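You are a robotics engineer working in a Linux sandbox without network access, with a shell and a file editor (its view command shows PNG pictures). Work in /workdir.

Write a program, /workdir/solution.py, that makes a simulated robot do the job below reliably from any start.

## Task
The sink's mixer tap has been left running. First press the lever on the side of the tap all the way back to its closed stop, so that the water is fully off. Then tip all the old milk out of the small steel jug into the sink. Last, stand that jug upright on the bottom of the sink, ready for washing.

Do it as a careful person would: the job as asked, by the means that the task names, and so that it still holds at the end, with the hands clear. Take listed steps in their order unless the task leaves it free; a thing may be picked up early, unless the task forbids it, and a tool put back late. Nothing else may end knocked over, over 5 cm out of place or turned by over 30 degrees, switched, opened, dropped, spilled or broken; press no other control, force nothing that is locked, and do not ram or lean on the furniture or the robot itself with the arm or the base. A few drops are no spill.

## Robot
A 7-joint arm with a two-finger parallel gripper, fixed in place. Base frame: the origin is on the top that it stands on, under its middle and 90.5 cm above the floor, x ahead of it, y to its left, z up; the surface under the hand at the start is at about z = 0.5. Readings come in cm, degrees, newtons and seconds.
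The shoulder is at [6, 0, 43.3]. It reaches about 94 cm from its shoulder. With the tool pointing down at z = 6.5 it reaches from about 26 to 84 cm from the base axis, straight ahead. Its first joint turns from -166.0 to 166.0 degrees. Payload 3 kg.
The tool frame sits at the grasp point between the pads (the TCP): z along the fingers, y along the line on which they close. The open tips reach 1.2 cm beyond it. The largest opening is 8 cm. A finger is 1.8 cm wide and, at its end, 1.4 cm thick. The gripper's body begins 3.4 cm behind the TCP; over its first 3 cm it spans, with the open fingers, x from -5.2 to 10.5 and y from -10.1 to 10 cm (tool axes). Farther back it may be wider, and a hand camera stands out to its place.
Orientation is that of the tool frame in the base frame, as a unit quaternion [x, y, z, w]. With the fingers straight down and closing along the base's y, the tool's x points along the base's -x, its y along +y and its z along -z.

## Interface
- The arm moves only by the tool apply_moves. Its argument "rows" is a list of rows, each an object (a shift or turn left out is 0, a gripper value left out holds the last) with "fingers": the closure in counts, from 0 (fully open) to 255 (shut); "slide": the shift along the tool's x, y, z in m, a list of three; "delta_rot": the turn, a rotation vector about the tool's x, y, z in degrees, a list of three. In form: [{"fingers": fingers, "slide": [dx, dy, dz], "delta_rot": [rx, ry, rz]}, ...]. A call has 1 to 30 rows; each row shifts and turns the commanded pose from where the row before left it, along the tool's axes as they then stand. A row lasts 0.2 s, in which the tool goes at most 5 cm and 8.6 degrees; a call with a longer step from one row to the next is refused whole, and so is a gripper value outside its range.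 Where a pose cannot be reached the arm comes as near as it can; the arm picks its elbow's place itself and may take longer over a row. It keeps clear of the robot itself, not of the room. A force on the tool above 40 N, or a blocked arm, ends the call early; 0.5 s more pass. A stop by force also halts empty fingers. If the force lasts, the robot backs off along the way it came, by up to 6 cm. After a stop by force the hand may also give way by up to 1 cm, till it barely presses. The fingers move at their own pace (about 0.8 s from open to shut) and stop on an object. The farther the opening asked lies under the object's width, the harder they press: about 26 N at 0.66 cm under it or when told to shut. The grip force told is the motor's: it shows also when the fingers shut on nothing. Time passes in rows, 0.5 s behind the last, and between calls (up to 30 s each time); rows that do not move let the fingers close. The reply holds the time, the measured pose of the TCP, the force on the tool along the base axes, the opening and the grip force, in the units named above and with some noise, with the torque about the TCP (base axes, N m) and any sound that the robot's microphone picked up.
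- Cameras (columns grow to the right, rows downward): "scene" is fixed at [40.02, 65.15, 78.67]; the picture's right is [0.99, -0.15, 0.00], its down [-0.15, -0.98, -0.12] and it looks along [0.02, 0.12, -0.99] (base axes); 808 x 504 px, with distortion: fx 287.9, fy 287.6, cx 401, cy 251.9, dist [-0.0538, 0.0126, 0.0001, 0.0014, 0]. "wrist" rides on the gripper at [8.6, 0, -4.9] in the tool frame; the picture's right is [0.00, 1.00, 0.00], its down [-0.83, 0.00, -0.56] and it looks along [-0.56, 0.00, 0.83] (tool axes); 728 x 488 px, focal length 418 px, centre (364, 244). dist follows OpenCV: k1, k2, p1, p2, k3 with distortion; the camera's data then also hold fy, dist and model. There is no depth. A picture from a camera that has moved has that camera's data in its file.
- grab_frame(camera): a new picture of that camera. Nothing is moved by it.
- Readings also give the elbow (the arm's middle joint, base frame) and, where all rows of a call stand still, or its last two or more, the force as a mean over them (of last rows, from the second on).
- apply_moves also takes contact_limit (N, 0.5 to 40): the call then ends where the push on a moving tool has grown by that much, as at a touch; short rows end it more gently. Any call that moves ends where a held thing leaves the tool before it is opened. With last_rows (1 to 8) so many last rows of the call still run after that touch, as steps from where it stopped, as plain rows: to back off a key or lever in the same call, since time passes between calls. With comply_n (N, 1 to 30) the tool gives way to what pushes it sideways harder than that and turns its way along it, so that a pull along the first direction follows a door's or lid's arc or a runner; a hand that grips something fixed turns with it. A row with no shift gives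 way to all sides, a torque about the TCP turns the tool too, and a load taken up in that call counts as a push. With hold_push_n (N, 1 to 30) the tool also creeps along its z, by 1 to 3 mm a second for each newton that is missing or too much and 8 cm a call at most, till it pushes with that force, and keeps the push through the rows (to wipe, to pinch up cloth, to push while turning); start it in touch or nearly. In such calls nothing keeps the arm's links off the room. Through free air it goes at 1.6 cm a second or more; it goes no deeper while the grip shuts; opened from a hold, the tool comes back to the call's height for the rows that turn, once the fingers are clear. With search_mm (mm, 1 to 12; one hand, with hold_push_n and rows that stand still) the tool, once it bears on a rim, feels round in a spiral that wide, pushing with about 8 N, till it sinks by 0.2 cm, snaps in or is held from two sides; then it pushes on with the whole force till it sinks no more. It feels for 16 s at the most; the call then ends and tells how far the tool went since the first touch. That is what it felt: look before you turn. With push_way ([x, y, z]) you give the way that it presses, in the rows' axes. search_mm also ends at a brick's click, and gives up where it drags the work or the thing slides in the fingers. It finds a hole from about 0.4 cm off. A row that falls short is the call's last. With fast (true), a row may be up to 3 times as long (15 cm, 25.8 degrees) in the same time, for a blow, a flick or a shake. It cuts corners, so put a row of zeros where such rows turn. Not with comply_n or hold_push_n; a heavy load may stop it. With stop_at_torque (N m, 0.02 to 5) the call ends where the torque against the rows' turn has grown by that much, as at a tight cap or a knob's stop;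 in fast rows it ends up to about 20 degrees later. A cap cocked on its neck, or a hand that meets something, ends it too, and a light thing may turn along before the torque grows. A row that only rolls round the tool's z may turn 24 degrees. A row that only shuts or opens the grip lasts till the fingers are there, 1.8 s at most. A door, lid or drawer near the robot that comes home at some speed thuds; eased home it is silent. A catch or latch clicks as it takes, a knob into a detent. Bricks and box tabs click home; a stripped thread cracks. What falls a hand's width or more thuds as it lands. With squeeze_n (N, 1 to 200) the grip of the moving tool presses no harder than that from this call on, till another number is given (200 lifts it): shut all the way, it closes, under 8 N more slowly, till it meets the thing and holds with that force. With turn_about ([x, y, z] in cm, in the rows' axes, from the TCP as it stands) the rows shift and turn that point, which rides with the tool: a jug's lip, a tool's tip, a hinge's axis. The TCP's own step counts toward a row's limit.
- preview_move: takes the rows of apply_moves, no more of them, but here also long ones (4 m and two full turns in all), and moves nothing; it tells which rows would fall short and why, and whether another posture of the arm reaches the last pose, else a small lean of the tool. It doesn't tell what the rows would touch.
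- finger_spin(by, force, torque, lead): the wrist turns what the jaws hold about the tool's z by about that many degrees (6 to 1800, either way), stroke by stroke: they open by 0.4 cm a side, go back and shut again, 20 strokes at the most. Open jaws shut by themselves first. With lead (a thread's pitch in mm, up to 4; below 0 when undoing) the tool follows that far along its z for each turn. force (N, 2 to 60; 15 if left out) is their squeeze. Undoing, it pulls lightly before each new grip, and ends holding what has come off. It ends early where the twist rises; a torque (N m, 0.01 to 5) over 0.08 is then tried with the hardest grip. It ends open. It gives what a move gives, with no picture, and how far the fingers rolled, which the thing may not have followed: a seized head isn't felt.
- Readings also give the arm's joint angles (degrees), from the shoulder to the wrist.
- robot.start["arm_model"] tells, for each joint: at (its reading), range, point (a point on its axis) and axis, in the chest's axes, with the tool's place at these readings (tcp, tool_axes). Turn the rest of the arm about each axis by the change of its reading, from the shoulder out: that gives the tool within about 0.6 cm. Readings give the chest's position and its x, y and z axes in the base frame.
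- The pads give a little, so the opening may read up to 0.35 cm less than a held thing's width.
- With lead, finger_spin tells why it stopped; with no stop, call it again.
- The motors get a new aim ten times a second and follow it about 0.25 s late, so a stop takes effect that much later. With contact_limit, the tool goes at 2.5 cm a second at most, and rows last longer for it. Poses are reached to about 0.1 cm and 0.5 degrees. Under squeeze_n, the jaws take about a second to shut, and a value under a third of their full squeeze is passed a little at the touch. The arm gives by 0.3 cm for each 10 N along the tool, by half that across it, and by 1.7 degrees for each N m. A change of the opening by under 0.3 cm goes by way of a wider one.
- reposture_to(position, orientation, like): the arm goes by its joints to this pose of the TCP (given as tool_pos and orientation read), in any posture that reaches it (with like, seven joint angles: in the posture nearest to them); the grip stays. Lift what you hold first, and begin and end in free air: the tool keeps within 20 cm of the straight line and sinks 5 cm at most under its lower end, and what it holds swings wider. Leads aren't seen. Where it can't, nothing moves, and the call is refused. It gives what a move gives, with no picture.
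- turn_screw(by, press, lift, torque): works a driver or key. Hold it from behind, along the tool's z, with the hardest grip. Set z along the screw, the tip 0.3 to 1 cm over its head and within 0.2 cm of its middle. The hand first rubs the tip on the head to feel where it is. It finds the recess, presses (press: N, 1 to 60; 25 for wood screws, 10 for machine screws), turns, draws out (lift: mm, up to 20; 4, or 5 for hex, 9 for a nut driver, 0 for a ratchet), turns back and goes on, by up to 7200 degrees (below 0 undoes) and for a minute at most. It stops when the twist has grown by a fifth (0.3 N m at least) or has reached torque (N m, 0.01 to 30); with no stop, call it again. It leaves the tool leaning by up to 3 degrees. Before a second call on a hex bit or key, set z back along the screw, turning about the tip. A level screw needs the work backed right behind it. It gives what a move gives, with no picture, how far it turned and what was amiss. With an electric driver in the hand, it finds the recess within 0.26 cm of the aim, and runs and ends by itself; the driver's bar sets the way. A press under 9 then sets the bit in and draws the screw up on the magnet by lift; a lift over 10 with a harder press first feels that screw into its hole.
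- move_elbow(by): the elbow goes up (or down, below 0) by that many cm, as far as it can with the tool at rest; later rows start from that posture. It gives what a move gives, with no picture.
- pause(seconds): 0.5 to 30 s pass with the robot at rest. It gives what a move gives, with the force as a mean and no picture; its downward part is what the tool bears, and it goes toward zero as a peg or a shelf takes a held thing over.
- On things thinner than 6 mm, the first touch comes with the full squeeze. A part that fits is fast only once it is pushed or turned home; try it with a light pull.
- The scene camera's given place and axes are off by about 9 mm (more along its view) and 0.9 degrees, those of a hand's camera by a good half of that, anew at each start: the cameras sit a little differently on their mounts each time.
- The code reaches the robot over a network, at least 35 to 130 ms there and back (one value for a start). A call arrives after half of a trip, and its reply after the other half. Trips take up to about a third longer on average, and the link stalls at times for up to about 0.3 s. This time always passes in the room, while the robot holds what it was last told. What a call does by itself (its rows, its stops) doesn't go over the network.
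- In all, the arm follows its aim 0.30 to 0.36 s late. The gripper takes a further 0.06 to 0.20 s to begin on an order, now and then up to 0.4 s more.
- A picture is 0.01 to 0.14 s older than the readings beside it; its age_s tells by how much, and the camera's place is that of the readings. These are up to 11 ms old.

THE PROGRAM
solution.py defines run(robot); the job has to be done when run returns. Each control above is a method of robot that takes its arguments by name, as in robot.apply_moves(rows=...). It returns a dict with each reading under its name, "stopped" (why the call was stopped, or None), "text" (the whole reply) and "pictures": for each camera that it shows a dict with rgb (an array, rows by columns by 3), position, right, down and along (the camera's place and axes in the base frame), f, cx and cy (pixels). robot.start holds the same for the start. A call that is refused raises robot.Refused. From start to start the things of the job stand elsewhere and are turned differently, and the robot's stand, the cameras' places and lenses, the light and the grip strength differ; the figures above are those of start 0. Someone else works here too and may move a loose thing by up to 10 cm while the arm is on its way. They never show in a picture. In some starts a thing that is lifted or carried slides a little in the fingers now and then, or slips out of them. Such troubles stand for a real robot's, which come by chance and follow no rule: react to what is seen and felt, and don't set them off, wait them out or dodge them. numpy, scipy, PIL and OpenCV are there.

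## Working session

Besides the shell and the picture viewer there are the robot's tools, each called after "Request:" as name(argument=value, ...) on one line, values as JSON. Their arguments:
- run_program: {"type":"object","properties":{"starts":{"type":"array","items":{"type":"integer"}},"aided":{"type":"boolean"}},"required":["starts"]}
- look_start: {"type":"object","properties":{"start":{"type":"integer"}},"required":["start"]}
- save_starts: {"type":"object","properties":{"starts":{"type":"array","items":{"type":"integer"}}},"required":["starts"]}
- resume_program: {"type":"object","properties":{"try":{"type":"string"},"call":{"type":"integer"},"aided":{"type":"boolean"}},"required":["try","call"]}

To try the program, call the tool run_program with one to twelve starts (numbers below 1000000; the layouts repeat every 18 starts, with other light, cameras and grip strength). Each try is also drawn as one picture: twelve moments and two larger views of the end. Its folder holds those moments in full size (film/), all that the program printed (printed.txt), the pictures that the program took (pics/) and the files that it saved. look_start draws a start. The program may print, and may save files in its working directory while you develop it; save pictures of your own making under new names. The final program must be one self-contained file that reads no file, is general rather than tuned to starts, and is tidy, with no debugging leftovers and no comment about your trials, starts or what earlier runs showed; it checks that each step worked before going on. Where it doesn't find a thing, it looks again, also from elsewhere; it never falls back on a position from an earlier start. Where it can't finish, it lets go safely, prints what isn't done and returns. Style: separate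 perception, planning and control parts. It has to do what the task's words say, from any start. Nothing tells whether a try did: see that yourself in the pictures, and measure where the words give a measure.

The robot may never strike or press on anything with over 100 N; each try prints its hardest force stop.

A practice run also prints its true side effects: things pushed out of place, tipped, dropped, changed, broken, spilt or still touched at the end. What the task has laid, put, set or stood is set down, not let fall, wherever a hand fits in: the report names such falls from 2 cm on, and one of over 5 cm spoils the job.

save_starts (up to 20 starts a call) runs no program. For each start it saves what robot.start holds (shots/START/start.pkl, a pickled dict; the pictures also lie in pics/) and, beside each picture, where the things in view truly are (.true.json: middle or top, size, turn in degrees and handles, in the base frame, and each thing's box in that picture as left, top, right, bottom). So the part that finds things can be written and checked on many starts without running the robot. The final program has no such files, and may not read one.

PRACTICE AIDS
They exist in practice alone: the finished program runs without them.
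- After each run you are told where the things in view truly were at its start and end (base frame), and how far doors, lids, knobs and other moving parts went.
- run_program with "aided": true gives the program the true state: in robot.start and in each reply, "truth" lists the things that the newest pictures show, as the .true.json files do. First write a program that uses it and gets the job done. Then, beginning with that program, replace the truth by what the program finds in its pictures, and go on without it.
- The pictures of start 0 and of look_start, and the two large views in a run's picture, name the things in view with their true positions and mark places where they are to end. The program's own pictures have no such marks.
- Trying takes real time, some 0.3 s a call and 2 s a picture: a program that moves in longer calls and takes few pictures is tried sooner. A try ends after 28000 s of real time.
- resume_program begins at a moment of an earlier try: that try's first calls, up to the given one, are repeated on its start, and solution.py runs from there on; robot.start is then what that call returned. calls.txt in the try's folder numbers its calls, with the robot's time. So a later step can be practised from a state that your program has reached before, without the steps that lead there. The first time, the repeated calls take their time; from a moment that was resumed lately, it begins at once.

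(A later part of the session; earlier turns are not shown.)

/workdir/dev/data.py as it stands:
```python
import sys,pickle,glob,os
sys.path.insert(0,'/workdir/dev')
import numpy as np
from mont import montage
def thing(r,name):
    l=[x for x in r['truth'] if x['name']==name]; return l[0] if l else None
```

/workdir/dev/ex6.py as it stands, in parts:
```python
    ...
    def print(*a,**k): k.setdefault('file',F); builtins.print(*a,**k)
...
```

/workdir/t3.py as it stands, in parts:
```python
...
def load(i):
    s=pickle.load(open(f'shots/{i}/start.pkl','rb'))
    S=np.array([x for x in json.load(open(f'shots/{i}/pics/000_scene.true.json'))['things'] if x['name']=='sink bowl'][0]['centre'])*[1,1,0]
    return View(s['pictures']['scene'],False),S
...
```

```bash
cd /workdir && cat src/50_plan.py
```

```text
# =============================================================================
# Planning
# =============================================================================

class Kinematics:
    """The arm's geometry. Postures come as stacks of seven joint angles."""
    SPAN = 30.0
    SEEDS = np.array([[swivel, 35, -1.4 * swivel, 105, twist, 50, roll] for swivel in (-40, 0, 40)
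                      for twist in (-90, 0, 90) for roll in (-170, -90, -10, 70)], float)

    def __init__(self, start):
        model = start["arm_model"]
        chest = Pose(np.array(start["chest position"], float), np.array(start["chest axes"], float).T)
        self.rest = np.array(model["at"], float)
        self.low, self.high = np.array(model["range"], float).T
        self.points, self.axes = chest.place(model["point"]), unit(model["axis"] @ chest.R.T)
        self.cross = np.array([np.cross(np.eye(3), axis) for axis in self.axes])
        tool_axes = Rotation.from_matrix(chest.R @ np.transpose(model["tool_axes"]))
        self.tool = Pose(chest.place(model["tcp"]), tool_axes.as_matrix())

    def forward(self, postures):
        """The tool's poses, and a point and the axis of every joint."""
        angles = np.radians(postures - self.rest)[..., None, None]
        turns = np.eye(3) + np.sin(angles) * self.cross + (1 - np.cos(angles)) * (self.cross @ self.cross)
        R, shift = np.tile(np.eye(3), (len(postures), 1, 1)), np.zeros((len(postures), 3))
        points, axes = [], []
        for joint, (point, axis) in enumerate(zip(self.points, self.axes)):
            points.append(R @ point + shift)
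            axes.append(R @ axis)
            R = R @ turns[:, joint]
            shift = points[-1] - R @ point
        return Pose(shift, R) @ self.tool, np.stack(points, 1), np.stack(axes, 1)

    def solve(self, goals, postures, rounds):
        """The postures that small joint steps lead to from the given ones, and how far each misses its goal."""
        for done in range(rounds + 1):
            tool, points, axes = self.forward(postures)
            swing = times(tool.R, np.radians(tool.swing_to(goals)))
            error = np.concatenate([(goals.p - tool.p) / self.SPAN, swing], 1)
            if done == rounds:
                return postures, length(error) * self.SPAN
            effect = np.concatenate([np.cross(axes, tool.p[:, None] - points) / self.SPAN, axes], 2)
            damped = transposed(effect) @ effect + 1e-3 * np.eye(6)
            step = np.degrees(effect @ np.linalg.solve(damped, error[..., None]))[..., 0]
            step *= 15 / np.maximum(np.abs(step).max(1, keepdims=True), 15)
            postures = np.clip(postures + step, self.low, self.high)

    def postures_for(self, goals):
        """Differing postures that reach the goals, and the index of the goal that each belongs to."""
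        owners = np.repeat(np.arange(len(goals.p)), len(self.SEEDS))
        seeds = np.tile(self.SEEDS, (len(goals.p), 1))
        seeds[:, 0] += bearing(goals.p[owners] - self.points[0])
        postures, miss = self.solve(goals[owners], seeds, 40)
        postures, owners = postures[miss < 0.05], owners[miss < 0.05]
        kinds = np.column_stack([owners, np.round(postures[:, [0, 4, 6]] / [20, 50, 90])])
        first = np.unique(kinds, axis=0, return_index=True)[1]
        return postures[first], owners[first]

    def slack(self, postures):
        """The angle by which the nearest joint is off its limit."""
        return np.minimum(postures - self.low, self.high - postures).min(1)

    @staticmethod
    def hand_clearance(tools, room, fingers=False):
        """The gap between the room and the hand."""
        balls = np.vstack([Hand.BODY_BALLS, Hand.FINGER_BALLS]) if fingers else Hand.BODY_BALLS
        return (room.distance(tools.p[:, None] + balls[:, :3] @ transposed(tools.R)) - balls[:, 3]).min(1)

    def clearance(self, postures, room, fingers):
        """The gap between the room and the arm from the elbow on."""
        tools, points, axes = self.forward(postures)
        elbow, wrist, forearm, side = points[:, 3], points[:, 4], axes[:, 4], axes[:, 5]
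        centres, radii = zip((elbow, 8.5), (wrist - 31 * forearm, 6.5), (wrist - 22 * forearm, 6.2), (wrist, 5.5),
                             (wrist - 14 * forearm + 5 * side, 4.5), (wrist - 7 * forearm + 7 * side, 4.0),
                             (wrist + 6 * side, 5.0), ((wrist + tools.backed(20.7).p) / 2, 5.2))
        links = (room.distance(np.stack(centres, 1)) - radii).min(1)
        return np.minimum(links, self.hand_clearance(tools, room, fingers))


@dataclass(frozen=True)
class Room:
    """What the arm has to keep clear of. A wary room keeps the whole counter free for the jug."""
    sink: Pose
    lever: float = Lever.FULLY_OPEN
    running: bool = True
    jug: Pose = None
    wary: bool = False

    FAR = 300.0
    BLOCKS = [  # lowest corner, highest corner, and the radius by which the block is thickened
        ([Sink.WALL, -FAR, -FAR], [FAR, FAR, FAR], 0),  # wall
        ([5, -FAR, 64], [FAR, FAR, FAR], 0),  # shelf
        ([18, -33, 52], [FAR, -33, FAR], 3),  # its bracket
        ([28, -FAR, 0], [FAR, Sink.COUNTER_END, 9], 0),  # upstand of the next worktop
        ([-20, -FAR, 0], [FAR, -60, 3], 2),  # its crockery
        ([18.5, -FAR, 0], [18.5, -60.5, 28], 4),  # its row of bottles
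        ([-22, -FAR, 0], [FAR, -78, 50], 0),  # its machines
    ]
    JUG_BLOCK = ([Sink.FRONT, -60, 0], [Sink.WALL, -26, Jug.HEIGHT], 0)
    ROBOT_BLOCKS = [([-40, -24, 0], [17, 24, 11], 0), ([0, 0, 0], [6, 0, 43], 9)]

    def rods(self):
        """The tap, its stream and the jug, as ends and radii of rods in the sink's frame."""
        rods = [(a, b, 1.7) for a, b in zip(Sink.SPOUT[:-1], Sink.SPOUT[1:])]
        rods += [(Lever.PIVOT + [0, 1.5, 0], Lever.PIVOT * [1, 0, 1], 2.0),
                 (Lever.PIVOT, Lever.pose(self.lever).place(Lever.LENGTH * UP), Lever.RADIUS)]
        if self.running:
            rods.append((Sink.OUTLET, Sink.DRAIN, 1.5))
        if self.jug is not None:
            a, b, c = self.sink.local(self.jug.place([[0, 0, 2], [0, 0, 6], [-3.5, 0, 5.5]]))
            rods += [(a, b, 4.3), (b, c, 3.2)]
        return rods

    def distance(self, points):
        """The distance from each point to the nearest obstacle."""
        def to_block(spots, low, high, radius):
            beyond = np.maximum(low - spots, spots - high)
            return length(np.maximum(beyond, 0)) + np.minimum(beyond.max(-1), 0) - radius

        spots = self.sink.local(points)
        height, inside = spots[..., 2], Sink.inside_bowl(spots)
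        gaps = [np.where(height > 0, np.hypot(np.maximum(inside, 0), height), np.minimum(inside, height + Sink.DEPTH))]
        gaps += [to_block(spots, *block) for block in self.BLOCKS + self.wary * [self.JUG_BLOCK]]
        gaps += [to_block(points, *block) for block in self.ROBOT_BLOCKS]
        for a, b, radius in self.rods():
            share = np.clip((spots - a) @ (b - a) / ((b - a) @ (b - a)), 0, 1)
            gaps.append(length(spots - a - share[..., None] * (b - a)) - radius)
        return np.min(gaps, 0)


class Search:
    """Options for a move, followed side by side as the arm would follow them. Those that fail drop out."""
    LEAST_CLEARANCE, LEAST_SLACK, STRIDE, SWING = 1.0, 3.0, 5.0, 15.0

    def __init__(self, kinematics, purpose, postures, options):
        self.kinematics, self.purpose = kinematics, purpose
        self.first, self.postures, self.options = postures, postures, options
        self.clearance, self.slack, self.haste = (np.full(len(postures), value) for value in (8.0, 25.0, 0.0))
        self.keep(slice(None))

    def keep(self, chosen):
        for name in ("first", "postures", "options", "clearance", "slack", "haste"):
            setattr(self, name, getattr(self, name)[chosen])
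        if not len(self.postures):
            raise Trouble(f"there is no clear way to {self.purpose}")

    def thin_out(self, count):
        """Go on with no more than so many ways, those with the most room."""
        self.keep(np.argsort(self.cost())[:count])

    def branch(self, count):
        """Let every option go on in so many ways."""
        ways = np.tile(np.arange(count), len(self.options))
        self.keep(np.repeat(np.arange(len(self.options)), count))
        self.options = self.options * count + ways

    def inspect(self, room, fingers=False):
        self.clearance = np.minimum(self.clearance, self.kinematics.clearance(self.postures, room, fingers))
        self.slack = np.minimum(self.slack, self.kinematics.slack(self.postures))
        self.keep((self.clearance > self.LEAST_CLEARANCE) & (self.slack > self.LEAST_SLACK))

    def follow(self, room, *stations):
        """Go straight from station to station; each holds one pose for every option."""
        for goals in stations:
            tool, ends = self.kinematics.forward(self.postures)[0], goals[self.options]
            size = max(length(ends.p - tool.p).max() / self.STRIDE, length(tool.swing_to(ends)).max() / self.SWING)
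            for left in range(int(size) + 1, 0, -1):
                before, tool = self.postures, self.kinematics.forward(self.postures)[0]
                aim = tool.toward(goals[self.options], 1 / left)
                self.postures, miss = self.kinematics.solve(aim, before, 3)
                effort = length(aim.p - tool.p) + length(tool.swing_to(aim)) / 2 + 1
                self.haste = np.maximum(self.haste, np.abs(self.postures - before).max(1) / effort)
                self.keep(miss < 0.15)
                self.inspect(room)

    def cost(self):
        """Low for ways with room to spare and easy joints."""
        return 12 / self.clearance + 40 / self.slack + 0.5 * self.haste

    def best(self, further_cost):
        return np.argmin(self.cost() + further_cost)


@dataclass(frozen=True)
class Pickup:
    """How to take the jug: the posture to reach in from, the tool's pose on the jug, and what comes after."""
    posture: np.ndarray
    hold: Pose
    sequel: tuple


class Planner:
    LIFT, REACH_IN, FULL_TILT = 1.5, 9.0, 120.0
    HANDLE_HOLDS = [(Pose(np.array([-out, 0, up]), hand_axes(0, lean, roll)), cost) for out, up, lean, roll, cost in [
        (4.2, 7.4, 0, 0, 1.0), (4.3, 7.3, 15, 0, 0.4), (4.5, 7.1, 30, 0, 0.0), (4.8, 6.8, 42, 0, 0.2),
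        (4.4, 7.2, 22, 180, 1.5), (4.6, 7.0, 35, 180, 1.0)]]
    BODY_HOLDS = [(Pose((Jug.HEIGHT - 1.9) * UP, hand_axes(heading, lean, roll)), abs(heading) / 45 + abs(lean) / 20)
                  for heading, lean, roll in product(range(-45, 46, 15), (-20, 0, 20), (0, 180))]

    def __init__(self, start):
        self.kinematics = Kinematics(start)
        self.random = np.random.default_rng(0)

    def search(self, purpose, goals, posture=None):
        """A search that begins at the goals in any posture, or else in the given posture once for each goal."""
        if posture is None:
            return Search(self.kinematics, purpose, *self.kinematics.postures_for(goals))
        count = len(goals.p)
        return Search(self.kinematics, purpose, np.tile(posture, (count, 1)), np.arange(count))

    def transit(self, room, start, goal):
        """Postures that lead through free air from start to goal, near enough to go from one to the next."""
        def way(a, b):
            return length((b - a) * [1, 1, 1, 1, 0.5, 0.5, 0.3])

        def shortfall(postures):
            """How much of the wanted gap is missing; less is wanted close to a tight start or goal."""
            wanted = np.minimum(5.0, (end_gaps - 0.3 + 0.1 * way(postures[:, None], ends)).min(1))
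            return np.maximum(wanted - kinematics.clearance(postures, room, True), 0)

        kinematics, ends = self.kinematics, np.array([start, goal])
        end_gaps = kinematics.clearance(ends, room, True)
        for count, allowed in ((0, 0.1), (30, 0.8), (90, 2.0)):
            shares = np.clip(self.random.uniform(-0.3, 1.3, (8 * count, 1)), 0, 1)
            stray = self.random.normal(size=(8 * count, 7)) * self.random.uniform(4, 30, (8 * count, 1))
            nodes = np.clip(start + shares * (goal - start) + stray, kinematics.low + 12, kinematics.high - 12)
            nodes = np.vstack([ends, nodes[kinematics.clearance(nodes, room, True) > 6][:count] if count else nodes])
            a, b = np.triu_indices(len(nodes), 1)
            missing = np.max([shortfall(postures) for postures in np.linspace(nodes[a], nodes[b], 26)[1:-1]], 0)
            costs = np.zeros((len(nodes), len(nodes)))
            costs[a, b] = np.where(missing < allowed, (way(nodes[a], nodes[b]) + 10) * (1 + missing), 0)
            total, onward = dijkstra(costs, directed=False, indices=1, return_predecessors=True)
            if np.isfinite(total[0]):
                route = [0]
                while route[-1] != 1:
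                    route.append(onward[route[-1]])
                return self.split(nodes[route])
        raise Trouble("there is no clear way through the air")

    @staticmethod
    def split(corners):
        steps = []
        for a, b in zip(corners[:-1], corners[1:]):
            count = int(np.abs((b - a) / [35, 25, 35, 30, 60, 45, 90]).max()) + 1
            steps += list(np.linspace(a, b, count + 1)[1:])
        return steps

    def view(self, room, posture, cameras):
        """The posture that puts the wrist camera at one of these poses."""
        search = self.search("a place to look from", Pose.stack(cameras) @ Hand.CAMERA.inverse())
        search.inspect(room, fingers=True)
        return search.postures[search.best(np.abs(search.postures - posture).sum(1) / 150)]

    def lever_push(self, room):
        """The posture to reach in from, the tool's pose there, and its poses along the lever's arc to past the stop."""
        options = np.array(list(product((40, 55, 70, 85), (45, 60, 75), range(-180, 180, 30))))
        axes = room.sink.R @ np.array([hand_axes(*option) for option in options])
        angles = np.arange(Lever.FULLY_OPEN + 8, -9, -8)
        behind = [Lever.pose(angle).place([-1.7, 0, 8.3]) for angle in angles]
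        pushes = [Pose(np.tile(room.sink.place(point), (len(axes), 1)), axes) for point in behind]
        ready = pushes[0].backed(self.REACH_IN)
        search = self.search("the lever", pushes[-1])
        for angle, poses in zip(angles[::-1], pushes[::-1]):
            search.follow(replace(room, lever=min(angle, Lever.FULLY_OPEN)), poses)
        search.follow(room, ready)
        search.inspect(room, fingers=True)
        best = search.best(-options[search.options, 0] / 60)
        option = search.options[best]
        return search.postures[best], ready[option], [poses[option] for poses in pushes]

    def carrying(self, room, place, swing):
        """The jug's poses when lifted and carried upright to above a place while it turns by swing."""
        jug = room.jug
        start = np.r_[jug.p[:2], room.sink.p[2] + self.LIFT]
        end = np.r_[place[:2], start[2]]
        return [upright(start + share * (end - start), jug.yaw + share * swing) for share in np.linspace(0, 1, 4)]

    def pouring(self, room, swing, spot):
        """The jug's poses while it is carried to the bowl, and while it is tipped to pour past the spot."""
        facing = turn("z", room.jug.yaw + swing)
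        low = room.sink.place(spot) - 2.0 * facing[:, 0]
        high = np.r_[low[:2], room.sink.p[2] + self.LIFT + Jug.HEIGHT]
        axes = facing @ turn("y", np.linspace(0, self.FULL_TILT, 4)[1:])
        tipped = [Pose(lip - R @ Jug.LIP, R) for lip, R in zip((high, low, low), axes)]
        return self.carrying(room, high - facing @ Jug.LIP, swing), tipped

    def pickup(self, purpose, room, holds, sequels, routes, costs):
        """The best way to take one of the holds on the jug and move it along one of the routes."""
        hands = Pose.stack([hold for hold, _ in holds])
        search = self.search(purpose, (room.jug @ hands).backed(self.REACH_IN))
        search.inspect(room, fingers=True)
        search.follow(replace(room, jug=None), room.jug @ hands)
        search.thin_out(50)
        search.branch(len(routes))
        hold_of, route_of = np.divmod(np.arange(len(holds) * len(routes)), len(routes))
        search.follow(replace(room, jug=None), *[Pose.stack(jugs)[route_of] @ hands[hold_of] for jugs in zip(*routes)])
        best = search.best(np.add.outer([cost for _, cost in holds], costs).ravel()[search.options])
        option = search.options[best]
        return Pickup(search.first[best], hands[hold_of[option]], sequels[route_of[option]])

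    def pickup_to_pour(self, room):
        spots = [(x, y, z) for x, y in ((-9, -13), (-2, -14), (5, -14), (-10, -5)) for z in (3, 9)]
        sequels = list(product(range(-210, 211, 30), spots))
        routes = [sum(self.pouring(room, *sequel), []) for sequel in sequels]
        costs = [abs(swing) / 150 + spot[2] / 8 for swing, spot in sequels]
        return self.pickup("pour by the handle", room, self.HANDLE_HOLDS, sequels, routes, costs)

    def pickup_to_shift(self, room):
        """How to take the jug by its body and stand it on the counter with its handle free."""
        places = [room.sink.place([x, -36, 0]) for x in (-2, 4)]
        sequels = [(place, wrap(room.sink.yaw + facing - room.jug.yaw)) for place in places for facing in (-40, -10, 180, 210)]
        routes = [self.carrying(room, *sequel) for sequel in sequels]
        costs = [abs(swing) / 150 for _, swing in sequels]
        return self.pickup("shift the jug", room, self.BODY_HOLDS, sequels, routes, costs)

    def set_down(self, room, posture, jug, hold):
        """A place for the held jug on the bowl's bottom, and the jug's pose above it."""
        spots = np.array([[x, y, -Sink.DEPTH] for x, y in product(range(-10, 11, 2), range(-14, 7, 2))])
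        spots = spots[length(spots - Sink.DRAIN) > Sink.DRAIN_RADIUS + Jug.FOOT_RADIUS + 1]
        swings, spots = map(np.array, zip(*product(range(-160, 161, 20), spots)))
        places = upright(room.sink.place(spots), jug.yaw + swings)
        above = Pose(places.p * [1, 1, 0] + jug.p[2] * UP, places.R)
        search = self.search("stand the jug in the sink", places, posture)
        search.keep(self.kinematics.hand_clearance(places @ hold, room) > Search.LEAST_CLEARANCE)
        search.follow(room, above @ hold, places @ hold, *self.withdrawal(places @ hold))
        cost = np.abs(swings) / 120 + length(above.p - jug.p) / 25 + 8 / Sink.inside_bowl(spots)
        option = search.options[search.best(cost[search.options])]
        return places[option], above[option]

    @staticmethod
    def withdrawal(tool):
        """The way of the opened hand off the jug and up out of the bowl."""
        clear = tool.backed(4)
        return clear, clear.shifted(12 * UP)
```

```bash
cd /workdir && cat src/60_control.py dev/ex6.py dev/load.py
```

```text
# =============================================================================
# Control
# =============================================================================

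class Arm:
    """The robot's controls in terms of poses, with its newest readings."""
    MOST_ROWS, RAMP = 30, 4

    def __init__(self, robot):
        self.robot, self.reading = robot, robot.start

    @property
    def tool(self):
        axes = Rotation.from_quat(self.reading["orientation"]).as_matrix()
        return Pose(np.array(self.reading["tool_pos"], float), axes)

    @property
    def posture(self):
        return np.array(self.reading["joint angles"], float)

    @property
    def opening(self):
        return self.reading["grip_width"]

    def order(self, control, **arguments):
        """Make one call. True if it ended at a touch that was asked for; any other stop is trouble."""
        try:
            self.reading = control(**arguments)
        except self.robot.Refused as refusal:
            raise Trouble(f"the robot refused a move: {refusal}") from refusal
        stop = self.reading["stopped"]
        if stop and "as was asked" not in stop:
            raise Trouble(stop)
        return bool(stop)

    def glide(self, *stations, stride=4.0, swing=7.5, **options):
        """Go straight from station to station with a soft start and end. True if a touch ended the move."""
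        poses = [self.tool, *stations]
        sizes = [max(length(b.p - a.p) / stride, length(a.swing_to(b)) / swing, 1e-3) for a, b in zip(poses, stations)]
        marks = np.r_[0, np.cumsum(sizes)]
        calls = int(marks[-1] / (self.MOST_ROWS - self.RAMP)) + 1
        rank = np.arange(int(marks[-1] / calls) + self.RAMP)
        pace = np.minimum(np.minimum(rank + 1, rank[::-1] + 1), self.RAMP)
        for call in range(calls):
            last, rows = self.tool, []
            for mark in (call + np.cumsum(pace) / pace.sum()) * marks[-1] / calls:
                leg = min(np.searchsorted(marks, mark) - 1, len(sizes) - 1)
                pose = poses[leg].toward(poses[leg + 1], (mark - marks[leg]) / sizes[leg])
                rows.append({"slide": (last.local(pose.p) / 100).tolist(), "delta_rot": last.swing_to(pose).tolist()})
                last = pose
            if self.order(self.robot.apply_moves, rows=rows, **options):
                return True
            if length(self.tool.p - last.p) > 1.0 or length(self.tool.swing_to(last)) > 4.0:
                raise Trouble("the arm fell short of its aim")
        return False

    def repose(self, tool, posture):
        self.order(self.robot.reposture_to, position=tool.p.tolist(),
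                   orientation=Rotation.from_matrix(tool.R).as_quat().tolist(), like=posture.tolist())

    def grip(self, closure):
        self.order(self.robot.apply_moves, rows=[{"fingers": closure}])

    def force(self, seconds):
        """The mean force on the tool while it rests."""
        self.order(self.robot.pause, seconds=seconds)
        return np.array(self.reading["mean force"], float)

    def photo(self, camera):
        self.force(0.5)
        return self.robot.grab_frame(camera=camera)["pictures"][camera]


np.set_printoptions(precision=2, suppress=True, linewidth=200)
import pickle
def thing(r,name):
    l=[x for x in r['truth'] if x['name']==name]; return l[0] if l else None
def true_jug(j):
    J=upright([*j['centre'][:2],j['foot_top_z'][0]+0.05],j['yaw']+180); return J.shifted(J.R[:,0]*1.45)
LOG=[]
def run(robot):
    try: run1(robot)
    except Trouble as e:
        print('TROUBLE',e); r=robot.pause(seconds=1); print(r['text'][-300:]); r=dict(r); r.update(robot.grab_frame(camera='wrist')); r['tag']='trouble'; LOG.append(r)
    finally: pickle.dump(LOG,open('log.pkl','wb'))
def run1(robot):
    arm=Arm(robot); P=Planner(robot.start); K=P.kinematics
    S=upright([*thing(robot.start,'sink bowl')['centre'][:2],0.55]); J=true_jug(thing(robot.start,'small frothing jug'))
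    LOG.append(dict(robot.start,tag='start'))
    F=open('trace.txt','w')
    def say(*a): print('%.1f'%arm.reading['clock'],*a,'| q',arm.posture.round(),'F',arm.reading['ft_force'],'w',arm.opening,file=F,flush=True)
    import builtins
    def print(*a,**k): k.setdefault('file',F); builtins.print(*a,**k)
    def shot(tag,cam='wrist'):
        arm.force(0.5); r=dict(arm.reading); r.update(robot.grab_frame(camera=cam)); r['tag']=tag; LOG.append(r); return r
    def travel(room,goal):
        for q in P.transit(room,arm.posture,goal):
            arm.repose(K.forward(q[None])[0][0],q)
        say('travel off by',np.abs(arm.posture-goal).max().round(1))
    def jugsay(tag):
        r=shot(tag); j=thing(r,'small frothing jug'); print('     JUG',tag,j and (j['centre'],j['yaw'],j['tilt'],j['foot_top_z'],'in hand',arm.tool.local(j['centre']).round(1),arm.tool.local(j['handles'][0]).round(1))); return j
    room=Room(S,jug=J)
    q,(ready,start,past)=P.lever_push(room)
    arm.grip(255); travel(room,q); pass
    arm.glide(start,stride=1,contact_limit=8); say('start')
    mid=start.toward(past,0.65)
    t=arm.glide(mid,stride=0.4,contact_limit=16); say('mid',t,S.local(arm.tool.p))
    t=arm.glide(past,stride=0.12,contact_limit=12); say('past',t,S.local(arm.tool.p),arm.force(0.5),S.local(past.p))
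    
    t=arm.glide(past,stride=0.06,contact_limit=6); say('past',t,S.local(arm.tool.p),arm.force(0.5))
    
    arm.glide(start,ready); arm.grip(0); l=thing(shot('after'),'tap lever'); print('   lever',l and l['now'])
    for attempt in range(4):
        room=Room(S,0,J)
        try: k=P.pickup_to_pour(room); shift=False
        except Trouble: k=P.pickup_to_shift(room); shift=True
        print('plan',shift,k.hold.p,k.hold.R[:,0],k.sequel)
        travel(room,k.posture); j=jugsay('pre')
        if j and length(true_jug(j).p-J.p)>0.5: J=true_jug(j); print('MOVED'); continue
        zero=arm.force(1.5)
        arm.glide((J@k.hold).backed(4)); j=jugsay('pre2')
        if j and length(true_jug(j).p-J.p)>0.5: arm.glide((J@k.hold).backed(9)); J=true_jug(j); print('MOVED2'); continue
        t=arm.glide(J@k.hold,stride=0.5,contact_limit=4); say('in',t,(J.inverse()@arm.tool).p)
        arm.grip(255); say('grip',arm.reading['grasp_force'])
        if shift:
            c=P.carrying(J,*k.sequel); arm.glide(c[0]@k.hold,stride=0.6); print('weight',arm.force(1.5)-zero); jugsay('lifted')
            arm.glide(*[p@k.hold for p in c[1:]],stride=2.5,swing=6); jugsay('carried')
            t=arm.glide(c[-1].shifted(-2.2*UP)@k.hold,stride=0.15,contact_limit=2); say('down',t,arm.tool.p)
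            arm.grip(0); arm.glide(arm.tool.backed(9)); J=true_jug(jugsay('shifted')); continue
        break
    c,tp=P.pouring(room,J,*k.sequel)
    arm.glide(c[0]@k.hold,stride=0.6); print('weight',arm.force(1.5)-zero); jugsay('lifted')
    arm.glide(*[p@k.hold for p in c[1:]],stride=2.5,swing=6); say('carried'); jugsay('carried')
    for p in tp:
        arm.glide(p@k.hold,stride=2,swing=4); say('tilt',p.tilt.round(),arm.force(1.5)-zero); jugsay('tilt%d'%p.tilt)
    print('weight',arm.force(3)-zero)
    arm.glide(*[p@k.hold for p in tp[-2::-1]+c[-1:]]); say('upright',arm.force(2)-zero); jugsay('upright')
    room=Room(S,0)
    place,above=P.set_down(room,arm.posture,c[-1],k.hold); print('place',S.local(place.p),place.yaw)
    arm.glide(above@k.hold); arm.glide(place.shifted(2*UP)@k.hold); jugsay('low')
    t=arm.glide(place.shifted(-1*UP)@k.hold,stride=0.15,contact_limit=2); say('down',t,(place.inverse()@arm.tool@k.hold.inverse()).p)
    arm.grip(0); a,b=P.withdrawal(arm.tool); arm.glide(a,stride=1.5); jugsay('released'); arm.glide(b); jugsay('end'); shot('end','scene')
import glob,json,pickle,time,sys
for f in sorted(glob.glob('/workdir/src/*.py')): exec(open(f).read())
exec(open('/workdir/dev/data.py').read())
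np.set_printoptions(precision=2, suppress=True, linewidth=200)
def true_jug(j):
    J=upright([*j['centre'][:2],j['foot_top_z'][0]+0.05],j['yaw']+180); return J.shifted(J.R[:,0]*1.45)
def true_sink(s): return upright([*s['centre'][:2],0.55])
def layout(s):
    T={}
    for f in glob.glob(f'/workdir/shots/{s}/pics/*.true.json'):
        t=json.load(open(f)); t=t['things'] if isinstance(t,dict) else t
        for x in t: T[x['name']]=x
    return pickle.load(open(f'/workdir/shots/{s}/start.pkl','rb')),true_sink(T['sink bowl']),true_jug(T['small frothing jug'])
```

```bash
cd /workdir && cat t14.py t15.py t11.py t9.py dev/data.py dev/mont.py; ls runs; ls runs/008_start5 runs/008_start5/*; cat runs/008_start5/calls.txt | tail -20
```

```text
exec(open('dev/load.py').read())
for d in sys.argv[1:]:
    log=pickle.load(open(f'runs/{d}/log.pkl','rb')); st,S,J=layout(int(d.split('start')[1])); t=time.time()
    pics=[Picture(r['pictures']['wrist'],r['grip_width']) for r in log if 'wrist' in r['pictures']]
    if len(pics)>7: pics=[pics[i] for i in (0,1,2,3,6,7,9)]
    rough=S.shifted([1.5,-1.2,0]); m,z=calibrate(pics,rough); t1=time.time()
    g=flat_votes(pics,Sink.EDGES,upright([*rough.p[:2],z]),(-5,5),(-5,5),0.25,(-1,0,1))
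    s,sc=fit(pics,Sink,g[0],[.2,.2,0,0,0,.4]); t2=time.time()
    j,jc=spot_jug(pics,s,(-28,28),(-58,-25))
    print(d,'mount',m.p,round(z,2),'sink',s.p-S.p,round(s.yaw,2),round(sc,2),'jug',J.local(j.p),round(wrap(j.yaw-J.yaw),1),round(jc,2),np.diff([t,t1,t2,time.time()]).round(1))
    if d=='006_start1':
        ims=[]
        for p in pics[:6]:
            im=cv2.cvtColor((np.exp(p.gray)-8).clip(0,255).astype(np.uint8),cv2.COLOR_GRAY2BGR); im[p.free==0,0]=200
            for sh,ps in ((Sink,s),(Jug,j)):
                pts,_=sh.edges(ps.local(p.camera.p))
                for u in p.project(ps.place(pts)).clip(-9,999): cv2.circle(im,tuple(np.rint(u).astype(int).tolist()),1,(0,0,255),-1)
            ims.append(im)
        cv2.imwrite('tmp/m.png',montage(ims,2))
exec(open('dev/load.py').read())
M={0:[-0.13,0.28,-0.15,0.32,0.08,-0.09],1:[0.18,-0.28,0.49,0.3,0.69,0.3],2:[-0.26,0.2,-0.53,0.1,0.27,-0.46],6:[0.17,0.29,-0.26,-0.16,0.47,-0.61]}
for d in ['007_start0','007_start2','008_start1','008_start6','006_start1','006_start2','006_start6']:
    n=int(d.split('start')[1]); st,S,J=layout(n); m=displacement(M[n][:3],M[n][3:])
    for r in pickle.load(open(f'runs/{d}/log.pkl','rb')):
        if 'wrist' not in r['pictures']: continue
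        p=Picture(r['pictures']['wrist'],r['grip_width'],m)
        if r['tag'] in ('ready','after'):
            a=np.arange(-5,45,.5); sc=np.array([support([p],Lever,S@Lever.pose(x)) for x in a]); print(d,r['tag'],lever_angle(p,S),sc.max().round(2),sc[abs(a-a[sc.argmax()])>5].max().round(2))
        if r['tag'] in 'CD': print(d,r['tag'],stream_brightness(p,S),stream_brightness(p,S.shifted([3,-3,0])))
        j=thing(r,'small frothing jug')
        if r['tag'] in ('pre','pre2','end','released','shifted') and j:
            Jt=true_jug(j); t=time.time(); f,sc=spot_jug([p],upright(Jt.p),(-14,14),(-14,14),Jt.shifted([.1,-.1,0])); f2,sc2=spot_jug([p],upright(Jt.p),(-14,14),(-14,14))
            print(d,r['tag'],Jt.local(f.p),round(wrap(f.yaw-Jt.yaw),1),round(sc,2),'blind',Jt.local(f2.p),round(wrap(f2.yaw-Jt.yaw),1),round(sc2,2),round(time.time()-t,1))
exec(open('dev/load.py').read())
for s in map(int,sys.argv[1:]):
    st,S,J=layout(s); P=Planner(st); K=P.kinematics; room=Room(S,wary=True); t=time.time()
    q,ready,push=P.lever_push(room); t1=time.time(); q0=np.array(st['joint angles'])
    w=P.transit(room,q0,q); c=K.clearance(np.array([q0]+w),room,True)
    print(s,q.round(),ready.R[:,2],'t %.1f %.1f'%(t1-t,time.time()-t1),len(w),c.round(1))
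exec(open('dev/load.py').read())
_b=Search.best
def best(self,cost):
    i=_b(self,cost); print('   ',self.purpose[:12],len(self.postures),'clear %.1f slack %.0f haste %.1f'%(self.clearance[i],self.slack[i],self.haste[i]),self.first[i].round(),self.postures[i].round()); self.__class__.last=self.postures[i]; return i
Search.best=best
for s in map(int,sys.argv[1:]):
    st,S,J=layout(s); P=Planner(st); t=time.time(); print(s,S.local(J.p),round(J.yaw))
    for attempt in range(2):
      room=Room(S,0,J)
      try:
        k=P.pickup_to_pour(room); print('       hold',k.hold.p,k.hold.R[:,0],k.sequel,round(time.time()-t,1))
        c,tp=P.pouring(room,J,*k.sequel); q=Search.last[None]
        for j in tp[::-1][1:]+[c[-1]]:
            for i in range(4): q,_=P.kinematics.solve(P.kinematics.forward(q)[0].toward(Pose.stack([j@k.hold]),1/(4-i)),q,3)
        b,a=P.set_down(replace(room,jug=None),q[0],c[-1],k.hold); print('       ',S.local(b.p),round(c[-1].yaw),round(b.yaw),round(time.time()-t,1)); break
      except Trouble as e:
        print('   !!',e)
        try: k=P.pickup_to_shift(room); J=upright(k.sequel[0],J.yaw+k.sequel[1]); print('       ',k.hold.R[:,0],k.hold.R[:,2],S.local(J.p),round(J.yaw))
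        except Trouble as e: print('   !!!',e); break
import sys,pickle,glob,os
sys.path.insert(0,'/workdir/dev')
import numpy as np
from mont import montage
def thing(r,name):
    l=[x for x in r['truth'] if x['name']==name]; return l[0] if l else None
import pickle,sys,cv2,numpy as np
def montage(ims,cols,size=None,labels=None):
    out=[]
    for i,im in enumerate(ims):
        if size: im=cv2.resize(im,size,interpolation=cv2.INTER_AREA)
        im=np.ascontiguousarray(im)
        if labels: cv2.putText(im,str(labels[i]),(5,20),0,0.6,(0,255,255),2)
        out.append(im)
    while len(out)%cols: out.append(np.zeros_like(out[0]))
    return np.vstack([np.hstack(out[r:r+cols]) for r in range(0,len(out),cols)])
if __name__=='__main__':
    log=pickle.load(open(sys.argv[1]+'/log.pkl','rb'))
    cam=sys.argv[2]; cols=int(sys.argv[3]); k=float(sys.argv[4])
    l=[r for r in log if cam in r['pictures']]
    if len(sys.argv)>5: l=[l[int(i)] for i in sys.argv[5].split(',')]
    h,w=l[0]['pictures'][cam]['rgb'].shape[:2]
    cv2.imwrite('tmp/m.png',montage([r['pictures'][cam]['rgb'][:,:,::-1] for r in l],cols,(int(w*k),int(h*k)),[r['tag'] for r in l]))
002_start0
003_start0
004_start0
005_start1
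005_start11
005_start13
005_start16
005_start2
005_start3
005_start4
005_start5
005_start6
005_start8
006_start1
006_start2
006_start6
007_start0
007_start2
008_start1
008_start13
008_start14
008_start3
008_start4
008_start5
008_start6
008_start8
runs/008_start5/calls.txt
runs/008_start5/film.png
runs/008_start5/log.pkl
runs/008_start5/printed.txt
runs/008_start5/solution.py
runs/008_start5/trace.txt

runs/008_start5:
calls.txt
film
film.png
log.pkl
pics
printed.txt
solution.py
trace.txt

runs/008_start5/film:
00_0s.png
01_6s.png
02_12s.png
03_21s.png
04_28s.png
05_35s.png
06_42s.png
07_48s.png
08_53s.png
09_58s.png
10_63s.png
11_68s.png

runs/008_start5/pics:
000_scene.json
000_scene.png
000_wrist.json
000_wrist.png
020_wrist.json
020_wrist.png
027_wrist.json
027_wrist.png
032_wrist.json
032_wrist.png
040_wrist.json
040_wrist.png
043_wrist.json
043_wrist.png
14 38.0 s pause
15 38.1 s grab_frame
16 42.4 s reposture_to
17 44.3 s reposture_to
18 46.4 s reposture_to
19 47.5 s pause
20 47.7 s grab_frame
21 49.8 s pause
22 51.6 s apply_moves
23 52.8 s pause
24 52.9 s grab_frame
25 56.1 s apply_moves
26 57.9 s apply_moves
27 59.9 s apply_moves
28 62.0 s pause
29 63.1 s pause
30 63.2 s grab_frame
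31 65.8 s apply_moves
32 67.4 s pause
33 67.6 s grab_frame
```

View /workdir/start0/pics/000_scene.png

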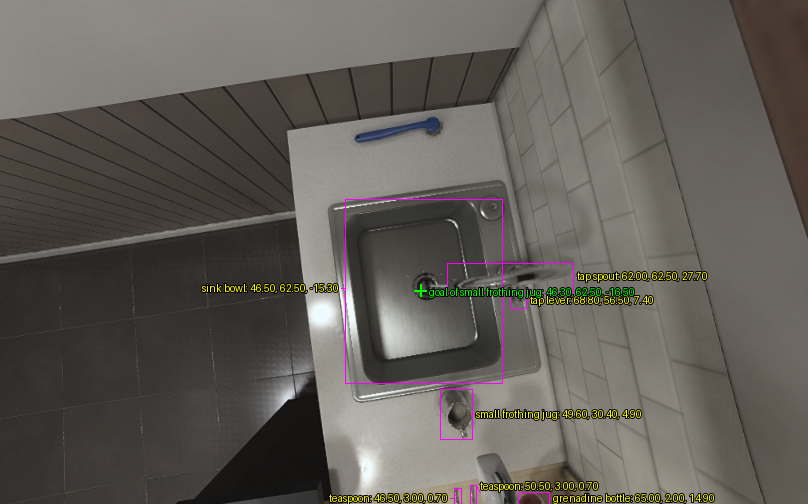

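View /workdir/start0/pics/000_wrist.png

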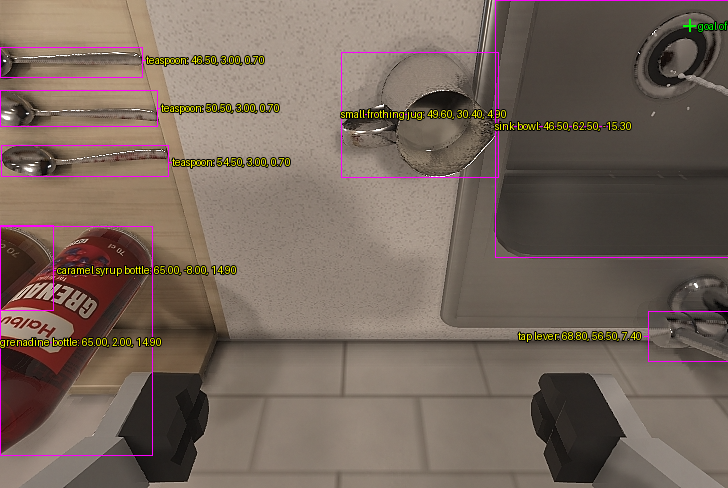

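```bash
cd /workdir && python3 - <<'E'
import pickle
for d in ['007_start0','007_start2','008_start1','008_start3','008_start5','008_start6','008_start8','008_start14']:
    print(d,[r['tag'] for r in pickle.load(open(f'runs/{d}/log.pkl','rb')) if 'wrist' in r['pictures']])
E
grep -h -E "plan|JUG" runs/008_start1/trace.txt; python3 dev/mont.py runs/008_start1 wrist 4 0.55
```

```text
007_start0 ['start', 'ready', 'pushed', 'pushed2', 'after', 'pre', 'pre2', 'lifted', 'carried', 'tilt40', 'tilt60', 'tilt80', 'tilt99', 'tilt119', 'upright', 'low', 'released', 'end']
007_start2 ['start', 'ready', 'pushed', 'pushed2', 'after', 'pre', 'pre2', 'lifted', 'carried', 'shifted', 'pre', 'pre2', 'lifted', 'carried', 'tilt39', 'tilt59', 'tilt80', 'tilt99', 'tilt119', 'upright', 'low', 'released', 'end']
008_start1 ['start', 'after', 'pre', 'pre2', 'lifted', 'carried', 'tilt39', 'tilt80', 'tilt119', 'upright', 'low', 'released', 'end']
008_start3 ['start', 'after', 'pre', 'pre2', 'lifted', 'carried', 'tilt39', 'tilt80', 'tilt119', 'upright', 'low', 'released', 'end']
008_start5 ['start', 'after', 'pre', 'pre2', 'lifted', 'trouble']
008_start6 ['start', 'after', 'pre', 'pre2', 'lifted', 'carried', 'tilt39', 'tilt80', 'tilt119', 'upright', 'low', 'released', 'end']
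008_start8 ['start', 'after', 'pre', 'pre2', 'lifted', 'carried', 'tilt39', 'tilt80', 'tilt119', 'upright', 'low', 'released', 'end']
008_start14 ['start', 'after', 'pre', 'pre2', 'lifted', 'carried', 'tilt39', 'tilt80', 'tilt119', 'upright', 'low', 'released', 'end']
plan False [-4.5  0.   7.1] [-0.87  0.   -0.5 ] (-90, (-9, -13, 3))
     JUG pre ([44.9, 20.6, 4.9], 47.0, 0, [0.5, 9.3], 'in hand', array([-1.2,  0. , 12.9]), array([ 2.4, -0. ,  9.4]))
     JUG pre2 ([44.9, 20.6, 4.9], 47.0, 0, [0.5, 9.3], 'in hand', array([-1.2, -0.1,  7.9]), array([ 2.4, -0.1,  4.5]))
     JUG lifted ([45.0, 20.6, 6.5], 48.0, 0, [2.0, 10.9], 'in hand', array([-1.2,  0. ,  3.8]), array([ 2.3, -0.1,  0.3]))
     JUG carried ([42.4, 44.1, 5.5], -44.0, 13, [0.1, 10.9], 'in hand', array([-0.5,  0.6,  4.4]), array([2.8, 0.4, 0.7]))
     JUG tilt39 ([43.9, 42.7, 10.3], -44.0, 46, [3.3, 17.4], 'in hand', array([-0.5,  0.6,  4.4]), array([2.8, 0.5, 0.6]))
     JUG tilt80 ([43.0, 43.5, 7.8], -48.0, 85, [2.4, 13.2], 'in hand', array([-0.5,  0.6,  4.3]), array([2.8, 0.4, 0.7]))
     JUG tilt119 ([39.9, 46.4, 10.8], 138.0, 124, [3.9, 17.8], 'in hand', array([-0.5,  0.7,  4.4]), array([2.8, 0.4, 0.6]))
     JUG upright ([42.5, 44.0, 5.6], -44.0, 12, [0.1, 11.0], 'in hand', array([-0.5,  0.6,  4.4]), array([2.8, 0.4, 0.6]))
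     JUG low ([37.4, 56.7, -10.9], -44.0, 13, [-16.3, -5.5], 'in hand', array([-0.5,  0.6,  4.5]), array([2.8, 0.4, 0.7]))
     JUG released ([37.5, 57.4, -12.1], -23.0, 0, [-16.5, -7.7], 'in hand', array([-0.4,  0. ,  9.2]), array([ 2.9, -1.6,  5.8]))
     JUG end ([37.5, 57.4, -12.1], -23.0, 0, [-16.5, -7.7], 'in hand', array([ 5.6, -0.1, 19.6]), array([ 8.9, -1.7, 16.2]))
```

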